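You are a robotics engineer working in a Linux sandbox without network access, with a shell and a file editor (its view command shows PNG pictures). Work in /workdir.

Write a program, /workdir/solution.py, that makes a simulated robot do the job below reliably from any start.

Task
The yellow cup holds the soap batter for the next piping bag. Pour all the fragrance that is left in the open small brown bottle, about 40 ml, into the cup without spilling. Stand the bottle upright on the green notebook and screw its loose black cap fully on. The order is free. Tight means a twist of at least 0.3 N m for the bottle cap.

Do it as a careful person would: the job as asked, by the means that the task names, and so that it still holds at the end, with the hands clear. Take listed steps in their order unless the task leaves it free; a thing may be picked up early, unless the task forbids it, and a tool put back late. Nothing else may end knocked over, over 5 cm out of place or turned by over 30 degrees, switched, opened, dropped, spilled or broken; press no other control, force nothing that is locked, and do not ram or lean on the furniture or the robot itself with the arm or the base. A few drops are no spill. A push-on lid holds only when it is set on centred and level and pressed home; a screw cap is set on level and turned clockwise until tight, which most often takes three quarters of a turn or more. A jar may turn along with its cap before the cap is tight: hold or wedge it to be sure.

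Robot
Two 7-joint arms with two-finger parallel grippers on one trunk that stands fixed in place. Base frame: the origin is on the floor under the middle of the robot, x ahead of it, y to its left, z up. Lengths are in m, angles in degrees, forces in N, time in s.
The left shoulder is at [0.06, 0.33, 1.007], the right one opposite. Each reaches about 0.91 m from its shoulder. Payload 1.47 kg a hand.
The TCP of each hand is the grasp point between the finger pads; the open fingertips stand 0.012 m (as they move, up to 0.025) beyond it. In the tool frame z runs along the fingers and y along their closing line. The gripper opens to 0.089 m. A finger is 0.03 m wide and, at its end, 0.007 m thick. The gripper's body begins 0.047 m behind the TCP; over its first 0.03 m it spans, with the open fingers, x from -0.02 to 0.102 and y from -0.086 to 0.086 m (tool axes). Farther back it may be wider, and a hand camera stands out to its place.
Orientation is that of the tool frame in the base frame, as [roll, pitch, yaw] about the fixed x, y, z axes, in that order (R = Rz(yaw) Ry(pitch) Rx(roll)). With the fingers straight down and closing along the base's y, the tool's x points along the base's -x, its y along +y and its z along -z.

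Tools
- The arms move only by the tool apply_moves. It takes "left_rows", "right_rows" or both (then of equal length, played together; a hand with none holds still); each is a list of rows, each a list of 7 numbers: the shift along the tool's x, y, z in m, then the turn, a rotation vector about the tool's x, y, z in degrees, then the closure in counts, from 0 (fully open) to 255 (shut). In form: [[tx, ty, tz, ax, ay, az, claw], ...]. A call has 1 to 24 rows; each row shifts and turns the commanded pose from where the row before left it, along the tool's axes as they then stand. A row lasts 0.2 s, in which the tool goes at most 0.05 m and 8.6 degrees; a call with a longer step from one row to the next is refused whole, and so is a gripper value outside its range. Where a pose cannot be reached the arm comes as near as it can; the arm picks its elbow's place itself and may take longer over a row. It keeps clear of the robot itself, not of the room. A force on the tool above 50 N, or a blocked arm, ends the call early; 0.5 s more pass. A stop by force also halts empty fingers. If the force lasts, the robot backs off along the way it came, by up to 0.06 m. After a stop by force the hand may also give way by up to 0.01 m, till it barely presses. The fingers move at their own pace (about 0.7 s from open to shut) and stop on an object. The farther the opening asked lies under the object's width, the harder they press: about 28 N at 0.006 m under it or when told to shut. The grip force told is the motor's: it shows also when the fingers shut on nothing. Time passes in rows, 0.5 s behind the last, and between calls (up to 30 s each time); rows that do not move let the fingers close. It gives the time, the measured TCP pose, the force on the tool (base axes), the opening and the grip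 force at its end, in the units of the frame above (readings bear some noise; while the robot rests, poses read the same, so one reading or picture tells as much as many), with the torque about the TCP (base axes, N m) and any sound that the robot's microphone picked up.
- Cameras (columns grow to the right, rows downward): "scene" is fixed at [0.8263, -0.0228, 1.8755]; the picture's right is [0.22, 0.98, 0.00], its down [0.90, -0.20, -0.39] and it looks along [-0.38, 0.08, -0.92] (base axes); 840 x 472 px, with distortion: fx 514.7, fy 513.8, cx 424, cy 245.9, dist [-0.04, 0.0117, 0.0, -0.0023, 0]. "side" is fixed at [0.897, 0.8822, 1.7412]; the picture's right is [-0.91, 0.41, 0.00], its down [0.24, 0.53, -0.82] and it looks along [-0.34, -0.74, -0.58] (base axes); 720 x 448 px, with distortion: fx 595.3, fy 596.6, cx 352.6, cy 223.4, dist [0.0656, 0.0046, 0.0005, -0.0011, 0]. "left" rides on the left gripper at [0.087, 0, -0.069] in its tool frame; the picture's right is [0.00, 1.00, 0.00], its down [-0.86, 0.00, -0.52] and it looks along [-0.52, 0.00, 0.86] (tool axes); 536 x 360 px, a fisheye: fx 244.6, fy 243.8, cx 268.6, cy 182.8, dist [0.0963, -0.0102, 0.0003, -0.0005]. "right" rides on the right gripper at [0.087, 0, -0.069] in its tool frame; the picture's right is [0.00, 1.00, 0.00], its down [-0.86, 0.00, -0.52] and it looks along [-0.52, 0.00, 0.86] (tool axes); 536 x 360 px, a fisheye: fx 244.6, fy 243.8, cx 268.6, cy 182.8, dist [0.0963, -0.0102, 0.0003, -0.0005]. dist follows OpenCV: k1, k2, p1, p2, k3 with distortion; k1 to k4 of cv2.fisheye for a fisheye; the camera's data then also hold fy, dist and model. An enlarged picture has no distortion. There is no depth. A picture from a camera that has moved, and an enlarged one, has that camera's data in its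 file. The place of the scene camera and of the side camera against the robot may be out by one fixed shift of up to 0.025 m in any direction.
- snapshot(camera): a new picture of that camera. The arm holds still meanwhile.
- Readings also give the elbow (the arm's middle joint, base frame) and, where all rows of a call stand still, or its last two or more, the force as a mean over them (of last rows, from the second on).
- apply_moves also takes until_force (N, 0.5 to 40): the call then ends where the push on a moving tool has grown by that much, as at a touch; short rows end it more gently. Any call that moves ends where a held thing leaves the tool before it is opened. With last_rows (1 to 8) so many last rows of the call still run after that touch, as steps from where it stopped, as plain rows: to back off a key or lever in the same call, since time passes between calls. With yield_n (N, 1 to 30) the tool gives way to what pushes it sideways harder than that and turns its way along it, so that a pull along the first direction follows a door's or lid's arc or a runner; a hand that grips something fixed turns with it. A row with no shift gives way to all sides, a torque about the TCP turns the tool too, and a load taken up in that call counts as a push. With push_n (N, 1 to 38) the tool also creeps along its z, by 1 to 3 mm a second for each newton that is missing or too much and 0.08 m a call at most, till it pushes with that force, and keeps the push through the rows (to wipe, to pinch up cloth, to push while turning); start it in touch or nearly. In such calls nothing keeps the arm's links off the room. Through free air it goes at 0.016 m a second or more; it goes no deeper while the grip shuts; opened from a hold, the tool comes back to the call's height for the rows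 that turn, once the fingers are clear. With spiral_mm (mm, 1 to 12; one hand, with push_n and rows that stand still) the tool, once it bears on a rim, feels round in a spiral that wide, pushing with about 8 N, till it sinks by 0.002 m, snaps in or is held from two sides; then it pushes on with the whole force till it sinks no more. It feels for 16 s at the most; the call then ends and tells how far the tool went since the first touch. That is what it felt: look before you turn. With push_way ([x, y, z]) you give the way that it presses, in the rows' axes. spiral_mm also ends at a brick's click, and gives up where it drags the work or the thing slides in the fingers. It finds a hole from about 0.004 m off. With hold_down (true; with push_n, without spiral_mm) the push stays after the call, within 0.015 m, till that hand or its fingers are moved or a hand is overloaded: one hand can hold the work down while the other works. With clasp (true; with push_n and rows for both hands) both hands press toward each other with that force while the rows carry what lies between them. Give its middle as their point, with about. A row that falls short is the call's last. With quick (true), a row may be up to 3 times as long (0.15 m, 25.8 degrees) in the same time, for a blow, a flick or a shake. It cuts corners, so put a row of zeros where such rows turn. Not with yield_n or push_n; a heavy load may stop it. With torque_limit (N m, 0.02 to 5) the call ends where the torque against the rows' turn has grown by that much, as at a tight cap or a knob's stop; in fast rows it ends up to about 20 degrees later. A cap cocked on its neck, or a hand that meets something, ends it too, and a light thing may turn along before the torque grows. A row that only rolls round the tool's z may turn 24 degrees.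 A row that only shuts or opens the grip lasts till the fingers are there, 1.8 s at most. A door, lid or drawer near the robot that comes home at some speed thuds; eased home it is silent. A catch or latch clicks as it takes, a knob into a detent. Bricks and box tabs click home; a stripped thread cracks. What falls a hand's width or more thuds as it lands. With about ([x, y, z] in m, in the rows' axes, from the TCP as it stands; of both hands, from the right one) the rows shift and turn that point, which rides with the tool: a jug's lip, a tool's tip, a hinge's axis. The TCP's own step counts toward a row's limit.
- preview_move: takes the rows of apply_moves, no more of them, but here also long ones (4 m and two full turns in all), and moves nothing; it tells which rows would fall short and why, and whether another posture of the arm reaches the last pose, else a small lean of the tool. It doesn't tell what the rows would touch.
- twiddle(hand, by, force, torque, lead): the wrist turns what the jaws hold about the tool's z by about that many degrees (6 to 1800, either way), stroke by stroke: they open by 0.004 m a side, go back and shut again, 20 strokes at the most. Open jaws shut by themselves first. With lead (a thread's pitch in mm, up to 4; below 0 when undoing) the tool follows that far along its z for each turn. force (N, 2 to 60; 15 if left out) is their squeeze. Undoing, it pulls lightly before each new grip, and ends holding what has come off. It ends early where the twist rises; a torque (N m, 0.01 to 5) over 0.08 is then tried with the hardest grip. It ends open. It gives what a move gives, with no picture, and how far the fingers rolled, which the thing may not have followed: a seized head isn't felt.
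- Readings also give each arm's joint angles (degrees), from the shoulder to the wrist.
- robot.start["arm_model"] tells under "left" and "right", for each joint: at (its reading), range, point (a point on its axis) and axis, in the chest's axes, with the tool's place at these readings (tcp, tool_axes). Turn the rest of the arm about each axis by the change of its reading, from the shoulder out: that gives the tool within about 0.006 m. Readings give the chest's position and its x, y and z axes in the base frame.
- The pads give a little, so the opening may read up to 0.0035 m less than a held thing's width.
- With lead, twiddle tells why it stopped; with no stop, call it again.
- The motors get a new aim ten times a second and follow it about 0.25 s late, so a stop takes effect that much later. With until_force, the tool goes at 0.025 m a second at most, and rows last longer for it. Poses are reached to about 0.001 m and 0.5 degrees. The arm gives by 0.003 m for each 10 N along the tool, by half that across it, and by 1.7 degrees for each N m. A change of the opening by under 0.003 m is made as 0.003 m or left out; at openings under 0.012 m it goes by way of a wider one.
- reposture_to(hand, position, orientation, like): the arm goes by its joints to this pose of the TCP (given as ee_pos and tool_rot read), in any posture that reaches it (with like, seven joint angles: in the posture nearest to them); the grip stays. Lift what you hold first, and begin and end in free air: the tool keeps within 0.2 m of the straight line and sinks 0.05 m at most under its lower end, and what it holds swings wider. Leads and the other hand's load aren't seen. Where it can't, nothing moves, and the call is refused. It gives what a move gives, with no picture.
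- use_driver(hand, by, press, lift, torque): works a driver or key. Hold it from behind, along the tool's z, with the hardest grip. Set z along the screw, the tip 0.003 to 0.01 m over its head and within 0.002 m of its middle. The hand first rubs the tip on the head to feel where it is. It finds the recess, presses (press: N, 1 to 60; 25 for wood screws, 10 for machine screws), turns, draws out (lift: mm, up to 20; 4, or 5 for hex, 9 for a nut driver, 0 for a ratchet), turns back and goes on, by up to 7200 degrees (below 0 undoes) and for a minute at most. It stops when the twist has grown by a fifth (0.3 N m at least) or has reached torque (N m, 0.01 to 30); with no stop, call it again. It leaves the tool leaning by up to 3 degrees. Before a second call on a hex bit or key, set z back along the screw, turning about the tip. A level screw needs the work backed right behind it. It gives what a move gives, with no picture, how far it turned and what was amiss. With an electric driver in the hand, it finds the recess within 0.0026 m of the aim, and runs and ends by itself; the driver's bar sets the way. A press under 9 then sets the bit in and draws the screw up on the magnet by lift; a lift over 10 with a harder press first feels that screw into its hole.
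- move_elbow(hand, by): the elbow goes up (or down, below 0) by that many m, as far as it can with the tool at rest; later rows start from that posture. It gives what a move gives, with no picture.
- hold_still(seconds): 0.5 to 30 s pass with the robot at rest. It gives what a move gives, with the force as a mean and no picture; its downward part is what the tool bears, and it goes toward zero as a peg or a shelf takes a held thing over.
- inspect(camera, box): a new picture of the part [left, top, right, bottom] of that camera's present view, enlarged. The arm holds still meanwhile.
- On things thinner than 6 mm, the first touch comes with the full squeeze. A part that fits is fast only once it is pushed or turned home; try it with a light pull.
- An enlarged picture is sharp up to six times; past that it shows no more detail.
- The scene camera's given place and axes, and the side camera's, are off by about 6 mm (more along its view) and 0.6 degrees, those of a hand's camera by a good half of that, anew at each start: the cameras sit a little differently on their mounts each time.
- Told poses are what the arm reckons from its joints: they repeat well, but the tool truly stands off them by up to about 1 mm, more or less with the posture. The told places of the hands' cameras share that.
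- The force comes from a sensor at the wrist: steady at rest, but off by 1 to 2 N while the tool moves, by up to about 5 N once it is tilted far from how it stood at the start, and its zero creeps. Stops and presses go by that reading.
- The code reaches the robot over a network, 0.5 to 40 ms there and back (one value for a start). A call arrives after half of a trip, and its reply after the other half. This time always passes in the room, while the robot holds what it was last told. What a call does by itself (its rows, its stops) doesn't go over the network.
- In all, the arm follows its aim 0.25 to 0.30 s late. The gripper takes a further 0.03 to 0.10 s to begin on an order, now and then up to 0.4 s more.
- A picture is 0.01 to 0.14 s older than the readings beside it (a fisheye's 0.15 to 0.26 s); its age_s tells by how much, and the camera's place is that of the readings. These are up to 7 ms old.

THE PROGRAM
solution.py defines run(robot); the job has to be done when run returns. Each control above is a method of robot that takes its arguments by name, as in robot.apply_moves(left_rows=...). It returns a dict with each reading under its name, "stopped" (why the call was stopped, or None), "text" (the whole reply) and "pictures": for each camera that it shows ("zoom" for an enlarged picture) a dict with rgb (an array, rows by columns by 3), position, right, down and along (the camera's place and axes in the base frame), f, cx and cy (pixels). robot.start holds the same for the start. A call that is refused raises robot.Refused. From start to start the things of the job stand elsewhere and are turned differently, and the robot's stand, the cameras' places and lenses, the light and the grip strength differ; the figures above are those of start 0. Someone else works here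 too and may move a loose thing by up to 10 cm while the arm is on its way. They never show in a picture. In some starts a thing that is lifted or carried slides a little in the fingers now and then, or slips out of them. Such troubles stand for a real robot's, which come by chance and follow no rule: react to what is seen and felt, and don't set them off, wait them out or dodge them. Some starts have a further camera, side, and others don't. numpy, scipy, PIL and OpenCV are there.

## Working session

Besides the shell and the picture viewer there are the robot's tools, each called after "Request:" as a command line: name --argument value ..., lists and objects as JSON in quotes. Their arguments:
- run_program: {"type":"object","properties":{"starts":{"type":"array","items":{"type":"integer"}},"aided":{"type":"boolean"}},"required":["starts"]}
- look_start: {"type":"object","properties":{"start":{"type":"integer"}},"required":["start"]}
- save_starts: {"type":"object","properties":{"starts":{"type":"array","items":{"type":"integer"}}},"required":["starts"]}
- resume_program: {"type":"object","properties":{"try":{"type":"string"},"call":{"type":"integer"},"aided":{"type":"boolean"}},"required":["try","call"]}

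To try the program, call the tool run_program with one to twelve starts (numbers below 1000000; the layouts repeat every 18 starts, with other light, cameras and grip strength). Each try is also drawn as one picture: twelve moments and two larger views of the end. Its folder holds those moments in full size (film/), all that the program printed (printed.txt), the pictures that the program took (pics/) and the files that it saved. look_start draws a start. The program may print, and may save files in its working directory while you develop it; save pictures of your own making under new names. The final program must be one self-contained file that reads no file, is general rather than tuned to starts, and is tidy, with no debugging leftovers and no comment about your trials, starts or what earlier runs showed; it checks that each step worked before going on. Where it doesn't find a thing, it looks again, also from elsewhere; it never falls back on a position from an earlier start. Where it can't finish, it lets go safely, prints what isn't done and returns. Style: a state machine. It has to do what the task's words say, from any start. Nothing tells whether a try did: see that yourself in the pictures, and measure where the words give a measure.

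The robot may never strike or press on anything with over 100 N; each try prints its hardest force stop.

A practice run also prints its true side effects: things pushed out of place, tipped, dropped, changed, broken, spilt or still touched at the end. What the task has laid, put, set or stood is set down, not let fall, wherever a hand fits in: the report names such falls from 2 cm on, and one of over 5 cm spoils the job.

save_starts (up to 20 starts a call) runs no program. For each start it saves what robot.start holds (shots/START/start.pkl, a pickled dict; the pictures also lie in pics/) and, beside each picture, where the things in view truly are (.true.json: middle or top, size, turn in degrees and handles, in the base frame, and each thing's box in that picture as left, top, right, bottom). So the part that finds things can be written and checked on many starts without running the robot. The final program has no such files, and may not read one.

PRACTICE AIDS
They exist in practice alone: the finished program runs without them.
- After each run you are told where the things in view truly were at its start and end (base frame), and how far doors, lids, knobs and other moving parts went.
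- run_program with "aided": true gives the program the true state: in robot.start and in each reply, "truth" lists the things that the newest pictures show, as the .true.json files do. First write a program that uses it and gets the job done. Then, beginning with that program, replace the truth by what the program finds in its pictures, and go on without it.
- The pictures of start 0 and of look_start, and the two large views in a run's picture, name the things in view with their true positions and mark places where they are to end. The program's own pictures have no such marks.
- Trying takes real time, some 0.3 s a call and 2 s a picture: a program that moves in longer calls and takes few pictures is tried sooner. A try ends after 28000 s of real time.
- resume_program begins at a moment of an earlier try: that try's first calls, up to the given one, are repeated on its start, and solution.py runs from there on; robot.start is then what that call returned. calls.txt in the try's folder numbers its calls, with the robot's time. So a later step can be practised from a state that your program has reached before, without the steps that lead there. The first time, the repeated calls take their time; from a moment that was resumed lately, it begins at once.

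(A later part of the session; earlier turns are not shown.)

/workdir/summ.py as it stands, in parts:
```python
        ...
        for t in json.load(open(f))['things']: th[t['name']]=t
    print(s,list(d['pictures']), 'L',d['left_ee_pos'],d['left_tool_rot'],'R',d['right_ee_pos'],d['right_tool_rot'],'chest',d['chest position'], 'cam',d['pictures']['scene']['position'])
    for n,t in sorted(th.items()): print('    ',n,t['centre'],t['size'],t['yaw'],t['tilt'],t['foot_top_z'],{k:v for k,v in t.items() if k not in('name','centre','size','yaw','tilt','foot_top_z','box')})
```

View /workdir/m0.png

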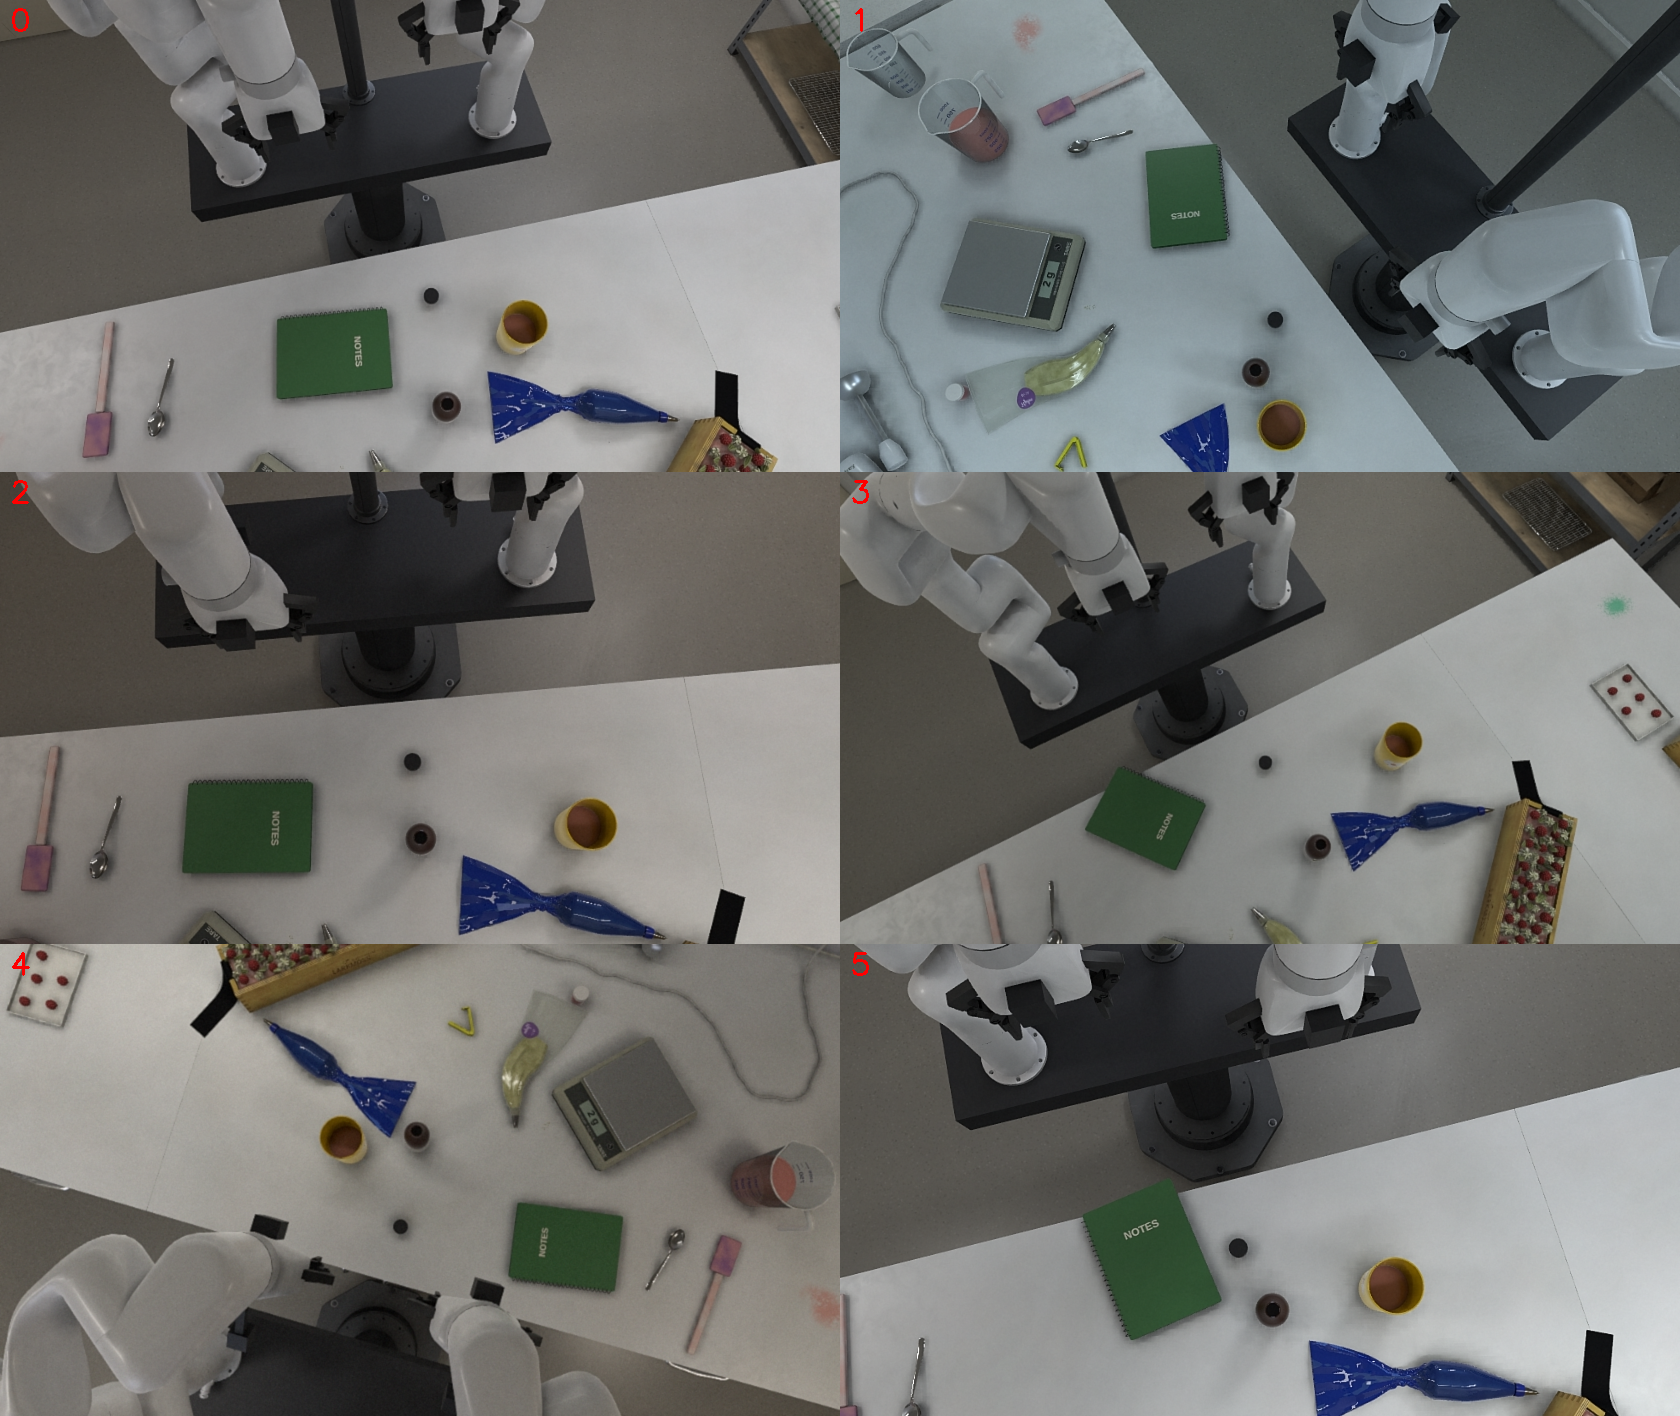

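View /workdir/m1.png

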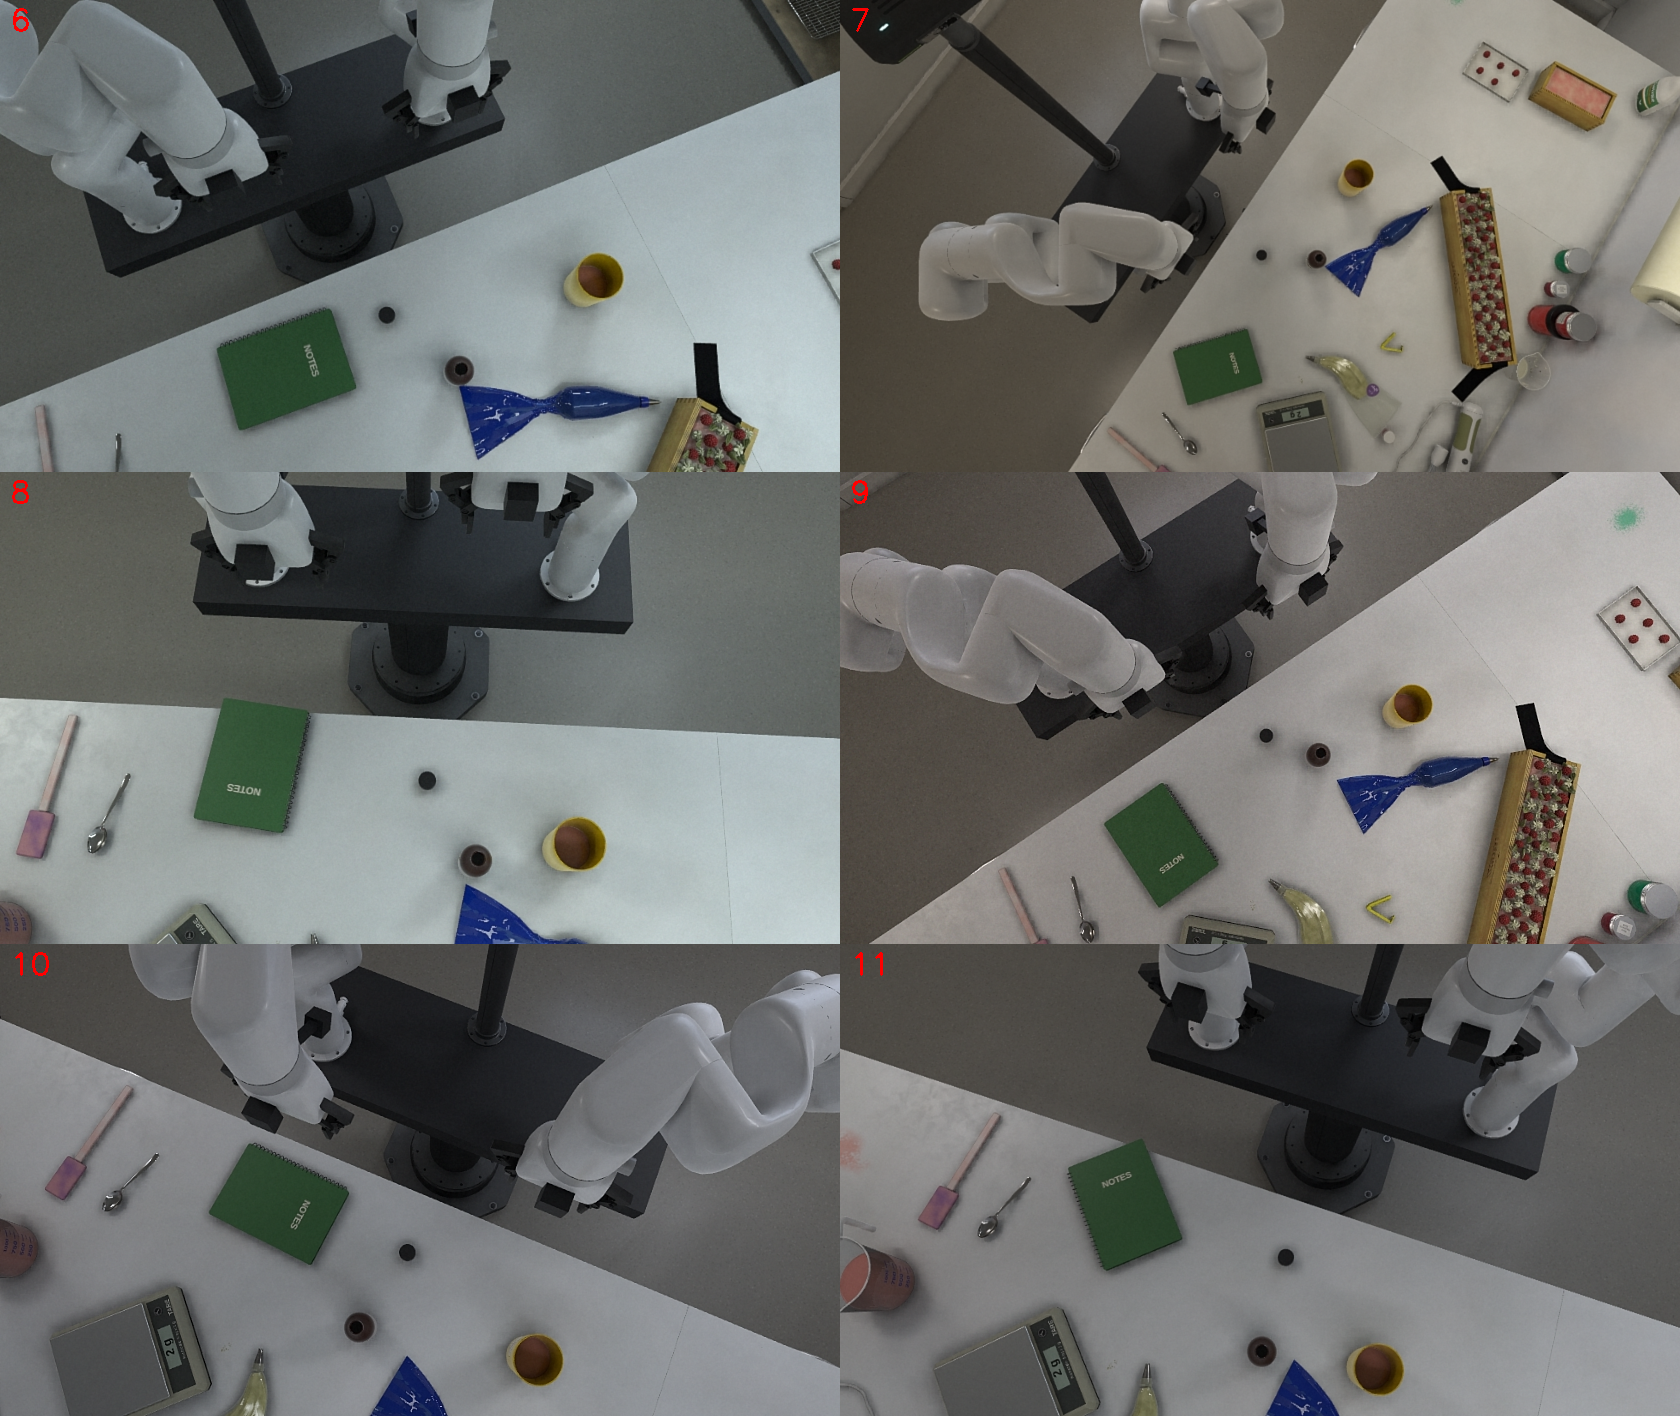

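View /workdir/m2.png

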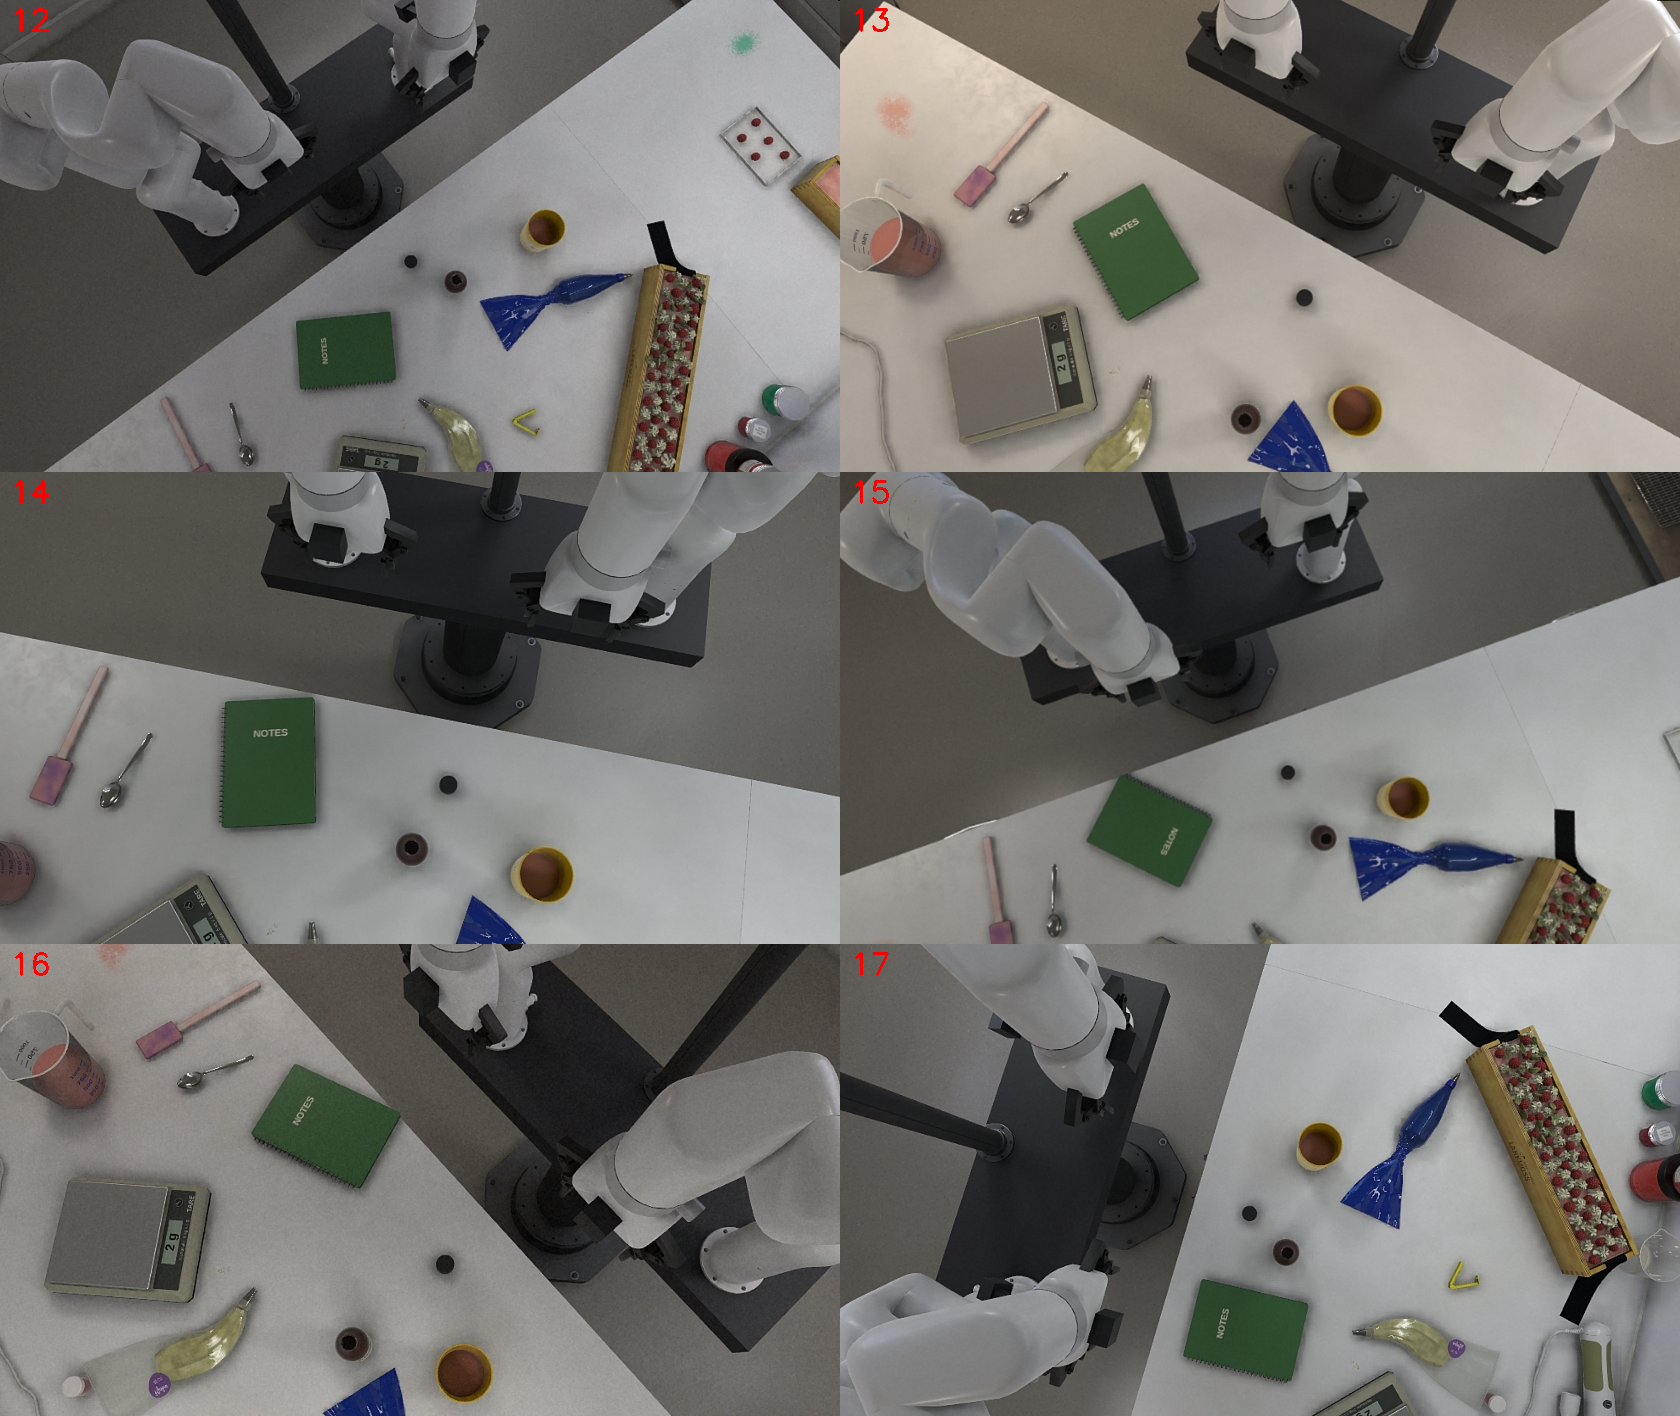

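```bash
cd /workdir; python3 - <<'E'
import cv2,numpy as np,pickle,json
ims=[]
for s in range(0,18,2):
    d=pickle.load(open(f'/workdir/shots/{s}/start.pkl','rb'))
    im=d['pictures']['side']['rgb'][:,:,::-1].copy()
    print(s,im.shape,d['pictures']['side']['position'],d['pictures']['side']['f'],d['pictures']['scene']['f'],d['pictures']['left']['f'],d['pictures']['left']['rgb'].shape)
    im=cv2.resize(im,(600,373))
    cv2.putText(im,str(s),(10,30),0,1,(0,0,255),2)
    ims.append(im)
cv2.imwrite(f'/workdir/m0.png',np.vstack([np.hstack(ims[i:i+3]) for i in (0,3,6)]))
rows=[]
for name in ['fragrance bottle','plastic cup','bottle cap']:
    r=[]
    for s in range(0,9):
        d=pickle.load(open(f'/workdir/shots/{s}/start.pkl','rb'))
        th={t['name']:t for t in json.load(open(f'shots/{s}/pics/000_side.true.json'))['things']}
        if name not in th: r.append(np.zeros((200,200,3),np.uint8));continue
        b=th[name]['box'];c=((b[0]+b[2])/2,(b[1]+b[3])/2);w=int(max(b[2]-b[0],b[3]-b[1])*1.2)
        im=cv2.getRectSubPix(d['pictures']['side']['rgb'][:,:,::-1].copy(),(w,w),c)
        r.append(cv2.resize(im,(200,200),interpolation=cv2.INTER_CUBIC))
    rows.append(np.hstack(r))
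cv2.imwrite('m1.png',np.vstack(rows))
E
```

```text
0 (448, 720, 3) [0.897  0.8822 1.7412] 595.3 514.7 244.6 (360, 536, 3)
2 (448, 720, 3) [0.7306 0.6293 1.6948] 530.0 630.0 244.6 (360, 536, 3)
4 (448, 720, 3) [0.8385 0.4919 1.5312] 595.3 534.2 244.6 (360, 536, 3)
6 (448, 720, 3) [ 0.4478 -0.5646  1.6853] 376.3 595.6 244.6 (360, 536, 3)
8 (448, 720, 3) [ 0.678  -0.6667  1.6251] 383.0 630.0 244.6 (360, 536, 3)
10 (448, 720, 3) [ 0.7566 -0.6179  1.5572] 398.6 589.6 244.6 (360, 536, 3)
12 (448, 720, 3) [ 1.0644 -0.3765  1.6895] 411.6 486.7 244.6 (360, 536, 3)
14 (448, 720, 3) [ 0.7564 -0.6925  1.6723] 393.1 630.0 244.6 (360, 536, 3)
16 (448, 720, 3) [ 1.0258 -0.6002  1.5386] 432.7 630.0 244.6 (360, 536, 3)
```

View /workdir/m0.png

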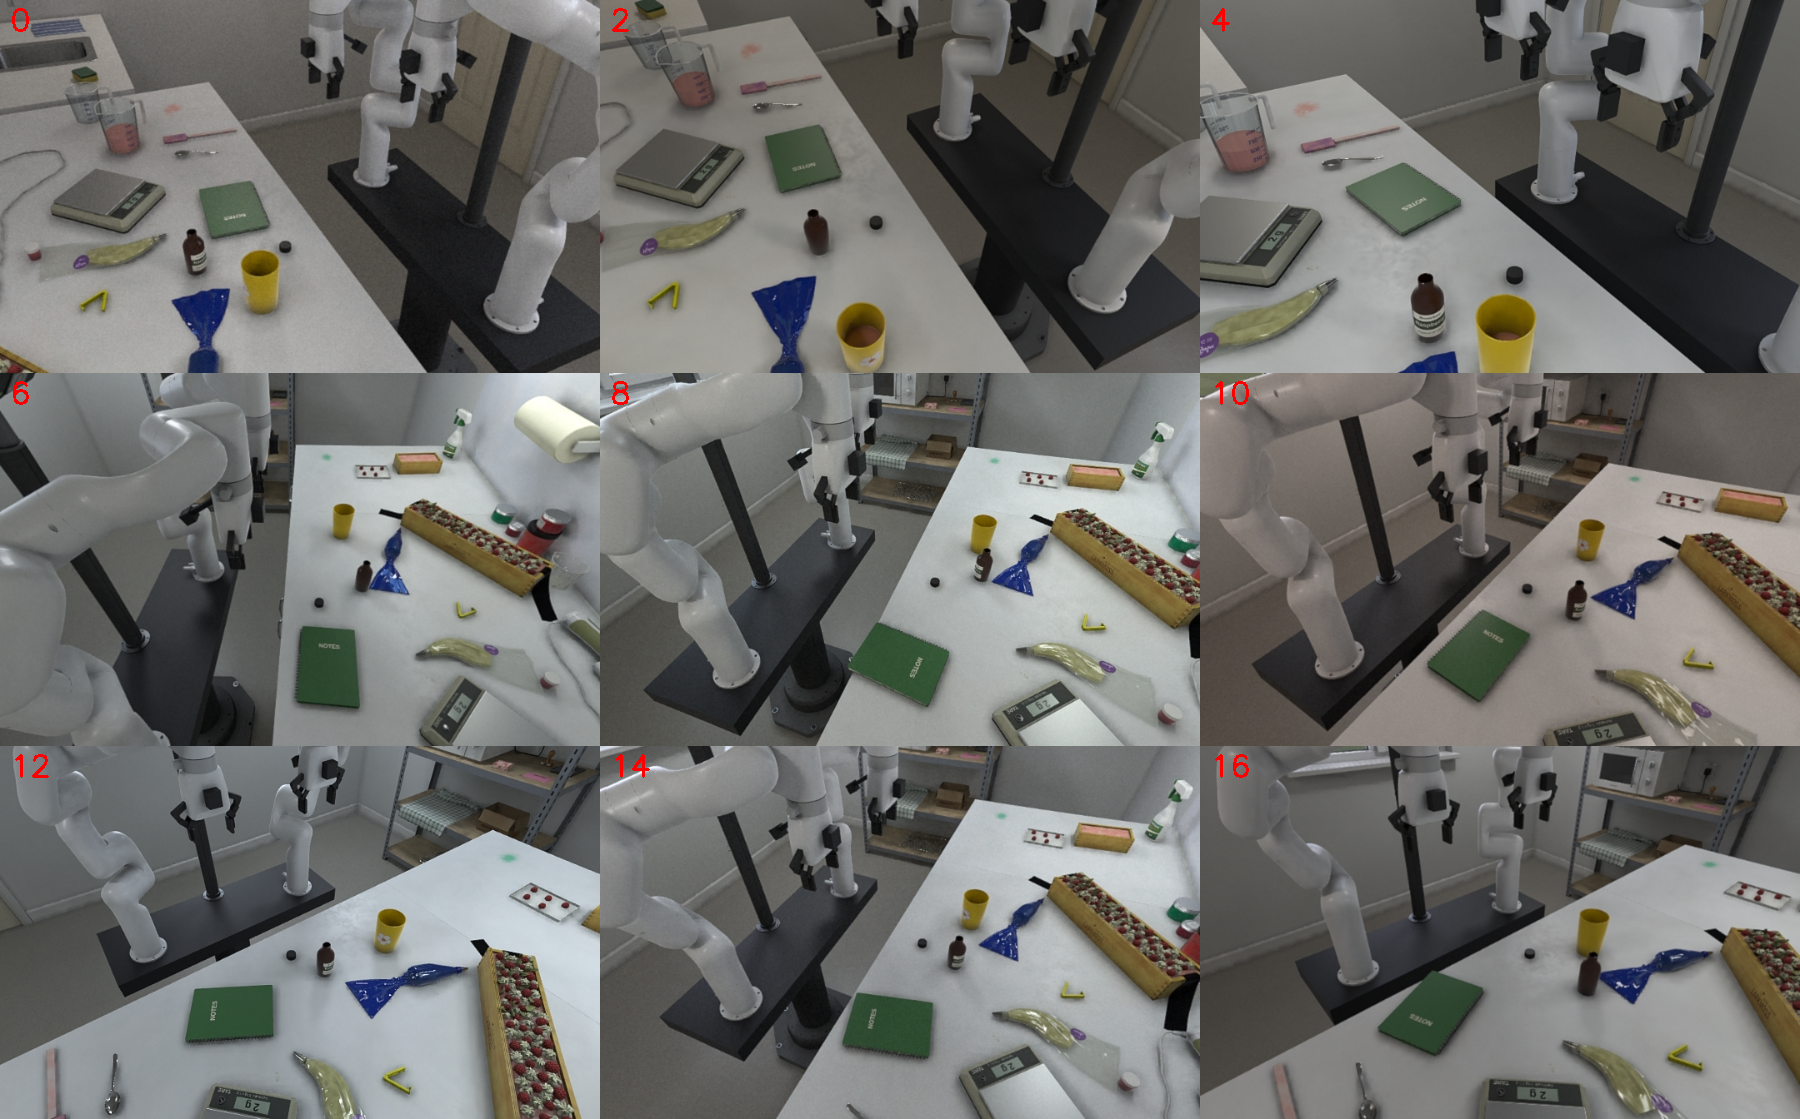

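View /workdir/m1.png

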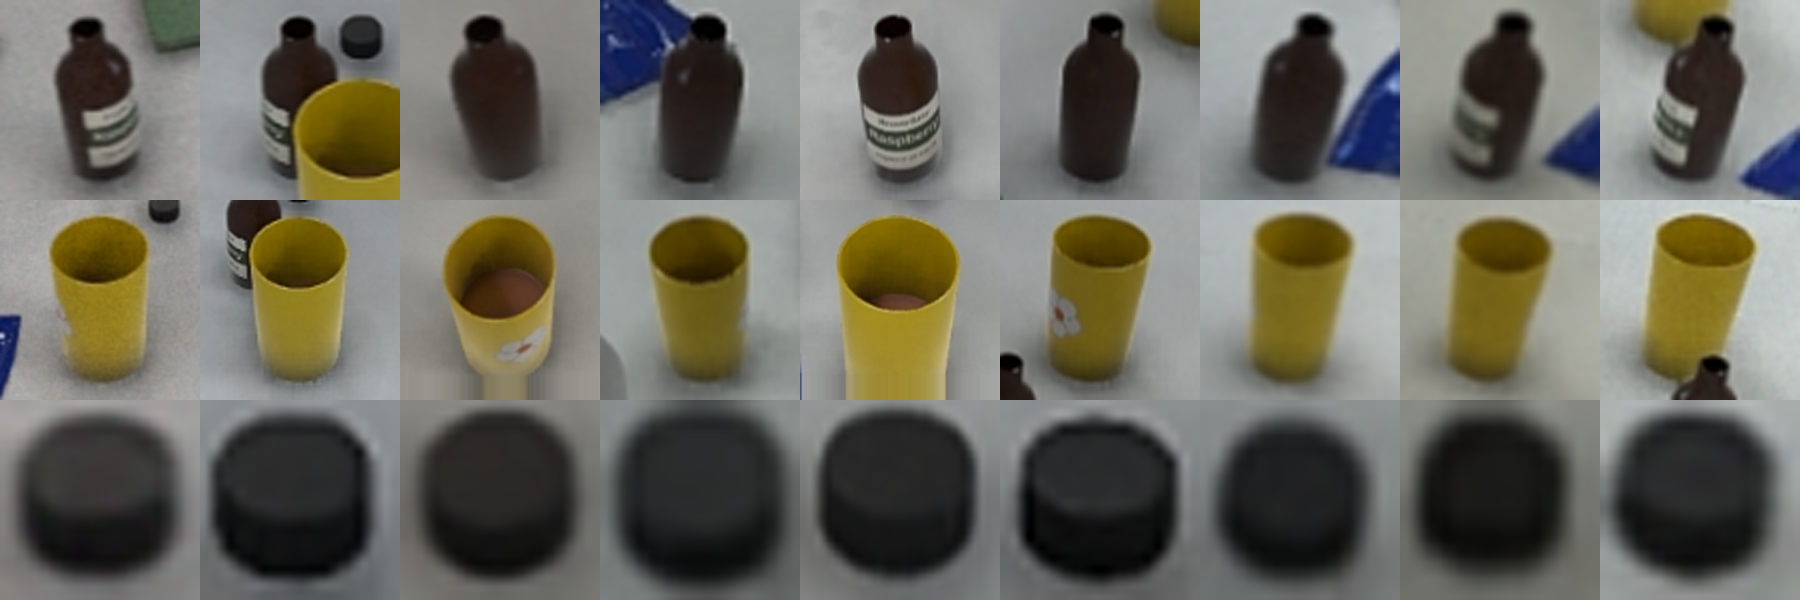

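```bash
mkdir -p /workdir/dev; cd /workdir/dev; cat > base.py <<'E'
import numpy as np, cv2, pickle, time, os
from scipy.spatial.transform import Rotation as Rot
np.set_printoptions(precision=4, suppress=True, linewidth=160)
def rotvec(v): return Rot.from_rotvec(np.radians(v)).as_matrix()
def rpy(a): return Rot.from_euler('xyz', a, degrees=True).as_matrix()
def to_rpy(R): return Rot.from_matrix(R).as_euler('xyz', degrees=True).tolist()
def side_rot(yaw, pitch):
    y,p=np.radians([yaw,pitch])
    z=np.array([np.cos(y)*np.cos(p),np.sin(y)*np.cos(p),-np.sin(p)])
    x=np.array([np.cos(y)*np.sin(p),np.sin(y)*np.sin(p),np.cos(p)])
    return np.column_stack([x,np.cross(z,x),z])
def down_rot(yaw): return rotvec([0,0,yaw])@rpy([180,0,180])
class Kin:
    def __init__(s,start,hand):
        m=start['arm_model'][hand]; c=np.array(start['chest position'])
        s.at=np.array(m['at']); s.lim=np.array(m['range']); s.pt=np.array(m['point'])+c
        s.ax=np.array(m['axis']); s.ax/=np.linalg.norm(s.ax,axis=1)[:,None]
        s.tcp=np.array(m['tcp'])+c; s.R=np.array(m['tool_axes']).T
    def fk(s,q):
        R=np.eye(3);t=np.zeros(3);P=[];A=[]
        Rs=Rot.from_rotvec(s.ax*np.radians(np.asarray(q)-s.at)[:,None]).as_matrix()
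        for i in range(7):
            P.append(R@s.pt[i]+t);A.append(R@s.ax[i])
            t=t+R@(s.pt[i]-Rs[i]@s.pt[i]);R=R@Rs[i]
        return R@s.tcp+t,R@s.R,np.array(P),np.array(A)
    def ik(s,p,R,q,it=60):
        q=np.array(q,float)
        for _ in range(it):
            pp,RR,P,A=s.fk(q)
            e=np.r_[p-pp,0.3*Rot.from_matrix(R@RR.T).as_rotvec()]
            if np.linalg.norm(e)<2e-4: return q,True
            J=np.vstack([np.cross(A,pp-P).T,0.3*A.T])
            d=np.degrees(J.T@np.linalg.solve(J@J.T+1e-4*np.eye(6),e))
            q=np.clip(q+d*min(1,20/np.abs(d).max()),s.lim[:,0]+2,s.lim[:,1]-2)
        return q,False
class Bot:
    def __init__(s,robot):
        s.r=robot; s.s=robot.start; s.claw={'left':0,'right':0}; s.log=[]
    def pose(s,h): return np.array(s.s[h+'_ee_pos']),rpy(s.s[h+'_tool_rot'])
    def call(s,name,**k):
        o=getattr(s.r,name)(**k)
        if 'left_ee_pos' in o: s.s=o
        return o
    def rows(s,h,way,step=0.04,turn=7,start=None):
        p,R=start or s.pose(h); rows=[]
        for p1,R1 in way:
            rv=Rot.from_matrix(R.T@R1).as_rotvec(degrees=True); d=np.array(p1)-p
            n=max(1,int(np.ceil(max(np.linalg.norm(d)/step,np.linalg.norm(rv)/turn))))
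            for i in range(n):
                rows.append([*(R.T@d/n).tolist(),*(rv/n).tolist(),s.claw[h]]); R=R@rotvec(rv/n)
            p=np.array(p1)
        return rows
    def go(s,h,p,R=None,step=0.04,turn=7,**k):
        if R is None: R=s.pose(h)[1]
        return s.play(h,s.rows(h,[(p,R)],step,turn),**k)
    def play(s,h,rows,**k):
        for i in range(0,len(rows),24):
            o=s.call('apply_moves',**{h+'_rows':rows[i:i+24]},**k)
            if o['stopped']: print('STOP',o['stopped']); break
        return o
    def grip(s,h,c):
        s.claw[h]=c; return s.call('apply_moves',**{h+'_rows':[[0,0,0,0,0,0,c]]})
    def show(s,h,tag=''):
        o=s.s; print(tag,'t',o['time_s'],o[h+'_ee_pos'],o[h+'_tool_rot'],'q',o[h+'_joint angles'],'F',o[h+'_contact_force'],'M',o[h+'_moment'],'w',o[h+'_gripper_width'],o[h+'_grip_force'])
    def keep(s,o,tag):
        s.log.append((tag,o)); pickle.dump(s.log,open('log.pkl','wb'))
E
cat > t1.py <<'E'
def run(robot):
    b=Bot(robot)
    print(os.getcwd(), os.listdir('.'))
    print(robot.start.get('truth'))
    print([a for a in dir(robot) if not a.startswith('_')])
    o=b.go('left',[0.5,0.25,1.25]); print(o['text']); print(o.keys(), list(o.get('pictures',{})))
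    for yaw in (24.4,114.4):
        b.go('left',[0.6,0.3,1.22],down_rot(yaw)); b.show('left')
        for c in (0,170):
            b.grip('left',c); b.show('left')
            o=b.call('snapshot',camera='side'); b.keep(o,'side')
            print(o['text'])
    for c in (0,40,80,120,160,200,240,255,0):
        b.grip('right',c); b.show('right',c)
        o=b.call('snapshot',camera='right'); b.keep(o,'r%d'%c)
    o=b.call('inspect',camera='right',box=[200,150,300,250]); print(o['text'],{k:(v.shape if k=='rgb' else v) for k,v in o['pictures']['zoom'].items()})
    o=b.call('preview_move',right_rows=[[0,0,0.1,0,0,0,0],[-0.8,0,0,0,0,0,0]]); print(o)
E
cat base.py t1.py > ../solution.py
python3 - <<'E'
from base import *
st=pickle.load(open('../shots/0/start.pkl','rb'))
k=Kin(st,'left')
print(k.fk(k.at)[:2])
rng=np.random.default_rng(0)
for p,yaw in [([0.763,0.027,0.945],0),([0.587,0.013,0.945],0),([0.5,-0.33,0.955],-55)]:
    print(p)
    sols=[]
    for i in range(60):
        q,ok=k.ik(np.array(p),side_rot(yaw,20),rng.uniform(k.lim[:,0],k.lim[:,1])*0.7)
        if ok:
            P=k.fk(q)[2]
            if P[3][2]>1.05: sols.append(np.r_[q,P[3],P[4]])
    sols=np.array(sols)
    np.set_printoptions(precision=2)
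    print(sols[np.argsort(-sols[:,-1])][::2])
E
```

```text
(array([0.2855, 0.1456, 1.2732]), array([[-1.    , -0.0005,  0.0001],
       [-0.0005,  1.    ,  0.0006],
       [-0.0001,  0.0006, -1.    ]]))
[0.763, 0.027, 0.945]
[[  66.5    67.31  -72.41   68.97 -129.19  -13.28 -167.77    0.22    0.1     1.11    0.56    0.01    1.1 ]
 [  58.35   48.22  -47.65   83.47 -104.09    6.36  143.16    0.22    0.14    1.18    0.55    0.07    1.09]
 [  48.84   42.15  -31.73   85.13 -108.36   14.64  137.41    0.23    0.18    1.19    0.55    0.08    1.08]
 [-158.6   -37.6  -173.     88.08 -117.5    30.49  126.57    0.26    0.24    1.21    0.55    0.09    1.07]
 [  64.4    66.99  -59.08   62.25  173.    -13.94 -114.88    0.22    0.1     1.1     0.54   -0.04    1.06]
 [ -11.64   50.9    54.59   91.96 -131.91   51.16  110.51    0.31    0.34    1.17    0.54    0.1     1.05]
 [-114.93  -65.82  128.31   66.94  137.91  -13.47  -82.74    0.22    0.09    1.1     0.53   -0.05    1.02]
 [  72.2    64.23  -66.68   97.54  -10.32  -14.08   69.89    0.19    0.08    1.12    0.52    0.1     1.  ]
 [  27.42   55.42   18.96   73.12   65.01  -46.22  -59.55    0.29    0.19    1.13    0.52   -0.04    0.99]
 [  71.79   63.34  -62.71   97.76    4.8   -14.07   53.87    0.19    0.09    1.12    0.52    0.09    0.99]
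 [  71.6    63.11  -61.52   97.59    9.24  -14.07   49.15    0.19    0.09    1.12    0.51    0.08    0.98]
 [  69.28   66.66  -53.28   77.85  102.69   -9.93  -43.95    0.2     0.08    1.09    0.51   -0.03    0.98]
 [  70.02   62.04  -54.53   94.57   35.52  -14.31   21.06    0.19    0.09    1.12    0.51    0.05    0.96]
 [-110.17  -61.95  126.14   94.11   38.06  -14.37   18.3     0.19    0.09    1.12    0.51    0.05    0.96]
 [  69.29   61.79  -52.27   92.78   44.46  -14.48   11.36    0.2     0.09    1.12    0.51    0.04    0.96]]
[0.587, 0.013, 0.945]
[[  95.05   26.88  -61.61  120.27 -110.36   23.5   149.11    0.09    0.17    1.26    0.38    0.05    1.09]
 [  55.56   14.47  -16.39  122.39 -114.21   39.02  140.35    0.14    0.24    1.28    0.38    0.06    1.08]
 [  12.81   15.53   29.51  123.55 -117.34   48.11  135.43    0.17    0.28    1.28    0.37    0.07    1.08]
 [ 158.72  -31.01 -111.06  125.57 -124.37   64.04  126.24    0.23    0.35    1.25    0.37    0.07    1.07]
 [ -27.69   43.26   78.58  126.89 -129.78   73.59  119.88    0.27    0.38    1.21    0.37    0.08    1.07]
 [ -29.48   49.94   82.02  127.59 -132.99   78.35  116.29    0.28    0.4     1.19    0.37    0.08    1.06]
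 [ 105.02   64.28  -76.41  103.76  173.     -7.87 -103.38    0.04    0.06    1.12    0.36   -0.06    1.05]
 [ -70.15  -65.18   96.35  131.83  -15.74  -16.68   84.26    0.02    0.06    1.12    0.35    0.09    1.02]
 [ -74.28  -65.37  106.15  105.34  154.57   -7.35  -82.84    0.03    0.05    1.12    0.35   -0.06    1.02]
 [ -70.91  -61.23  104.08  131.97   13.87  -16.65   55.45    0.02    0.06    1.14    0.34    0.08    0.99]
 [  18.     42.69   41.9   112.32   58.    -72.68  -44.1     0.27    0.23    1.2     0.34   -0.04    0.98]
 [ -72.43  -58.53  109.65  129.95   33.49  -17.49   35.88    0.03    0.07    1.14    0.33    0.06    0.97]
 [ -73.14  -57.55  111.49  129.     39.53  -18.     29.6     0.03    0.07    1.15    0.33    0.05    0.97]
 [  62.12   33.92  -11.14  116.4    68.45  -49.52  -26.89    0.17    0.15    1.22    0.33   -0.02    0.97]
 [ -74.01  -56.46  113.43  127.88   45.55  -18.68   23.15    0.04    0.07    1.15    0.33    0.04    0.96]
 [  76.54   36.58  -27.91  117.78   70.09  -42.06  -21.35    0.13    0.13    1.21    0.33   -0.01    0.96]
 [  93.21   44.36  -48.02  120.44   69.41  -30.67  -10.58    0.09    0.1     1.19    0.33   -0.      0.96]
 [ 102.93   52.97  -61.2   124.81   58.5   -21.51    8.02    0.05    0.08    1.16    0.33    0.02    0.96]]
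[0.5, -0.33, 0.955]
[[  65.17   45.12  -11.05   69.57  173.      4.06 -164.93    0.17    0.11    1.18    0.37   -0.17    1.11]
 [  65.17   45.12  -11.05   69.57  173.      4.06 -164.92    0.17    0.11    1.18    0.37   -0.17    1.11]
 [  76.19   47.13  -24.59   71.76  157.32    6.46 -139.46    0.14    0.1     1.17    0.34   -0.18    1.09]
 [-152.12  -49.47 -143.42   76.39 -144.65   13.48  119.48    0.27    0.19    1.17    0.43   -0.11    1.07]
 [  16.57   57.73   54.88   79.86 -141.56   20.94  101.23    0.3     0.21    1.14    0.43   -0.1     1.05]
 [  10.32   66.74   67.64   82.28 -142.03   27.42   88.64    0.32    0.23    1.1     0.43   -0.1     1.04]
 [ -73.39  -78.78  100.39   83.41  143.04   30.9   -73.14    0.03    0.04    1.05    0.3    -0.18    1.02]
 [  30.67   59.61   53.71   83.71   36.64  -36.82  -71.52    0.27    0.16    1.13    0.3    -0.17    1.02]
 [-106.25  -50.26  149.28   89.82  -19.66  -29.44   38.55    0.16    0.09    1.16    0.39   -0.1     0.98]
 [  45.95   48.47   21.01   89.65   20.62  -29.62  -31.15    0.22    0.14    1.16    0.32   -0.14    0.98]
 [  52.01   46.95    9.8    90.9    12.43  -28.52  -16.43    0.21    0.13    1.17    0.33   -0.13    0.97]
 [  53.94   46.71    6.3    91.14    9.79  -28.28  -11.84    0.2     0.13    1.17    0.34   -0.13    0.97]
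 [  62.38   46.78   -9.05   91.52   -2.53  -27.96    8.81    0.18    0.11    1.17    0.36   -0.11    0.97]
 [-118.75  -46.67  173.     91.52   -0.83  -27.94    5.99    0.19    0.11    1.17    0.36   -0.11    0.97]
 [  58.09   46.5    -1.23   91.48    3.81  -27.99   -1.76    0.19    0.12    1.17    0.35   -0.12    0.97]]
```

Request:
run_program --starts '[0]' --aided true

```text
start 0: the program ran to its end; ended at 21 s after 31 calls; force stops 0; side effects: none; picture: runs/002_start0/film.png
truly, at the start (base frame, m): fragrance bottle middle [0.763, 0.027, 0.956], turned -143.0 degrees; plastic cup middle [0.662, 0.186, 0.959], turned 84.0 degrees; notebook middle [0.615, -0.152, 0.906], turned -7.0 degrees; bottle cap middle [0.55, 0.05, 0.908], turned -90.0 degrees
truly, at the end (base frame, m): fragrance bottle middle [0.763, 0.027, 0.956], turned -143.0 degrees; plastic cup middle [0.662, 0.186, 0.959], turned 84.0 degrees; notebook middle [0.615, -0.152, 0.906], turned -7.0 degrees; blue piping bag middle [0.813, 0.267, 0.914]; bottle cap middle [0.55, 0.05, 0.908], turned -90.0 degrees; leaf nozzle middle [0.869, 0.417, 0.91], turned 67.0 degrees; soap raspberry middle [0.918, 0.463, 0.984], turned -51.0 degrees; soap raspberry middle [0.956, 0.417, 0.984], turned -51.0 degrees
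1, 0.0, 0.0] w 0.0327 0.1
200 t 17.7 [0.374, -0.1163, 1.2288] [180.0, 0.0, -180.0] q [44.7, -10.8, -8.6, 84.3, -1.7, 106.5, -144.1] F [0.1, -0.1, -0.1] M [0.01, 0.02, 0.0] w 0.0188 0.1
240 t 18.7 [0.374, -0.1163, 1.2288] [180.0, 0.0, -180.0] q [44.7, -10.8, -8.6, 84.3, -1.7, 106.5, -144.1] F [0.1, -0.1, 0.0] M [0.02, 0.01, 0.0] w 0.0059 0.1
255 t 19.7 [0.374, -0.1163, 1.2288] [180.0, 0.0, -180.0] q [44.7, -10.8, -8.6, 84.3, -1.7, 106.5, -144.1] F [0.0, -0.2, 0.0] M [0.02, 0.0, 0.0] w 0.0 21.9
0 t 21.1 [0.374, -0.1163, 1.2288] [180.0, 0.0, -180.0] q [44.7, -10.8, -8.6, 84.3, -1.7, 106.5, -144.1] F [0.0, -0.1, -0.1] M [0.02, 0.0, 0.0] w 0.0888 0.1
5.17 times; it has an f, cx and cy of its own {'position': array([ 0.2859, -0.1169,  1.2978]), 'right': array([ 0.002 ,  1.    , -0.0005]), 'down': array([ 0.8558, -0.0014,  0.5173]), 'along': array([ 0.5173, -0.0014, -0.8558]), 'f': 1264.0, 'cx': 369.2, 'cy': 174.2, 'age_s': 0.203, 'rgb': (536, 536, 3)}
{'stopped': None, 'text': 'right hand would fall short: row 2 (row 2: the arm is stretched; short by 0.542 m and 0.0 degrees; no clear posture reaches the last pose from here)', 'right hand would fall short': 'row 2 (row 2: the arm is stretched; short by 0.542 m and 0.0 degrees; no clear posture reaches the last pose from here)', 'truth': [{'name': 'fragrance bottle', 'centre': [0.763, 0.027, 0.956], 'size': [0.048, 0.048, 0.112], 'yaw': -143.0, 'tilt': 0, 'foot_top_z': [0.9, 1.012]}, {'name': 'plastic cup', 'centre': [0.662, 0.186, 0.959], 'size': [0.078, 0.076, 0.118], 'yaw': 84.0, 'tilt': 0, 'foot_top_z': [0.9, 1.018]}, {'name': 'notebook', 'centre': [0.615, -0.152, 0.906], 'size': [0.155, 0.21, 0.013], 'yaw': -7.0, 'tilt': 0, 'foot_top_z': [0.9, 0.913]}, {'name': 'blue piping bag', 'centre': [0.813, 0.267, 0.914], 'corners':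 [[0.865, 0.395, 0.912], [0.854, 0.399, 0.914], [0.735, 0.121, 0.909], [0.811, 0.13, 0.909]], 'top_z': 0.942}, {'name': 'bottle cap', 'centre': [0.55, 0.05, 0.908], 'size': [0.029, 0.029, 0.016], 'yaw': -90.0, 'tilt': 0, 'foot_top_z': [0.9, 0.916]}, {'name': 'leaf nozzle', 'centre': [0.869, 0.417, 0.91], 'size': [0.037, 0.02, 0.019], 'yaw': 67.0, 'tilt': 1, 'foot_top_z': [0.9, 0.919]}, {'name': 'soap raspberry', 'centre': [0.918, 0.463, 0.984], 'size': [0.017, 0.017, 0.016], 'yaw': -51.0, 'tilt': 0, 'foot_top_z': [0.976, 0.992]}, {'name': 'soap raspberry', 'centre': [0.956, 0.417, 0.984], 'size': [0.016, 0.016, 0.015], 'yaw': -51.0, 'tilt': 0, 'foot_top_z': [0.976, 0.991]}], 'pictures': {}}
```

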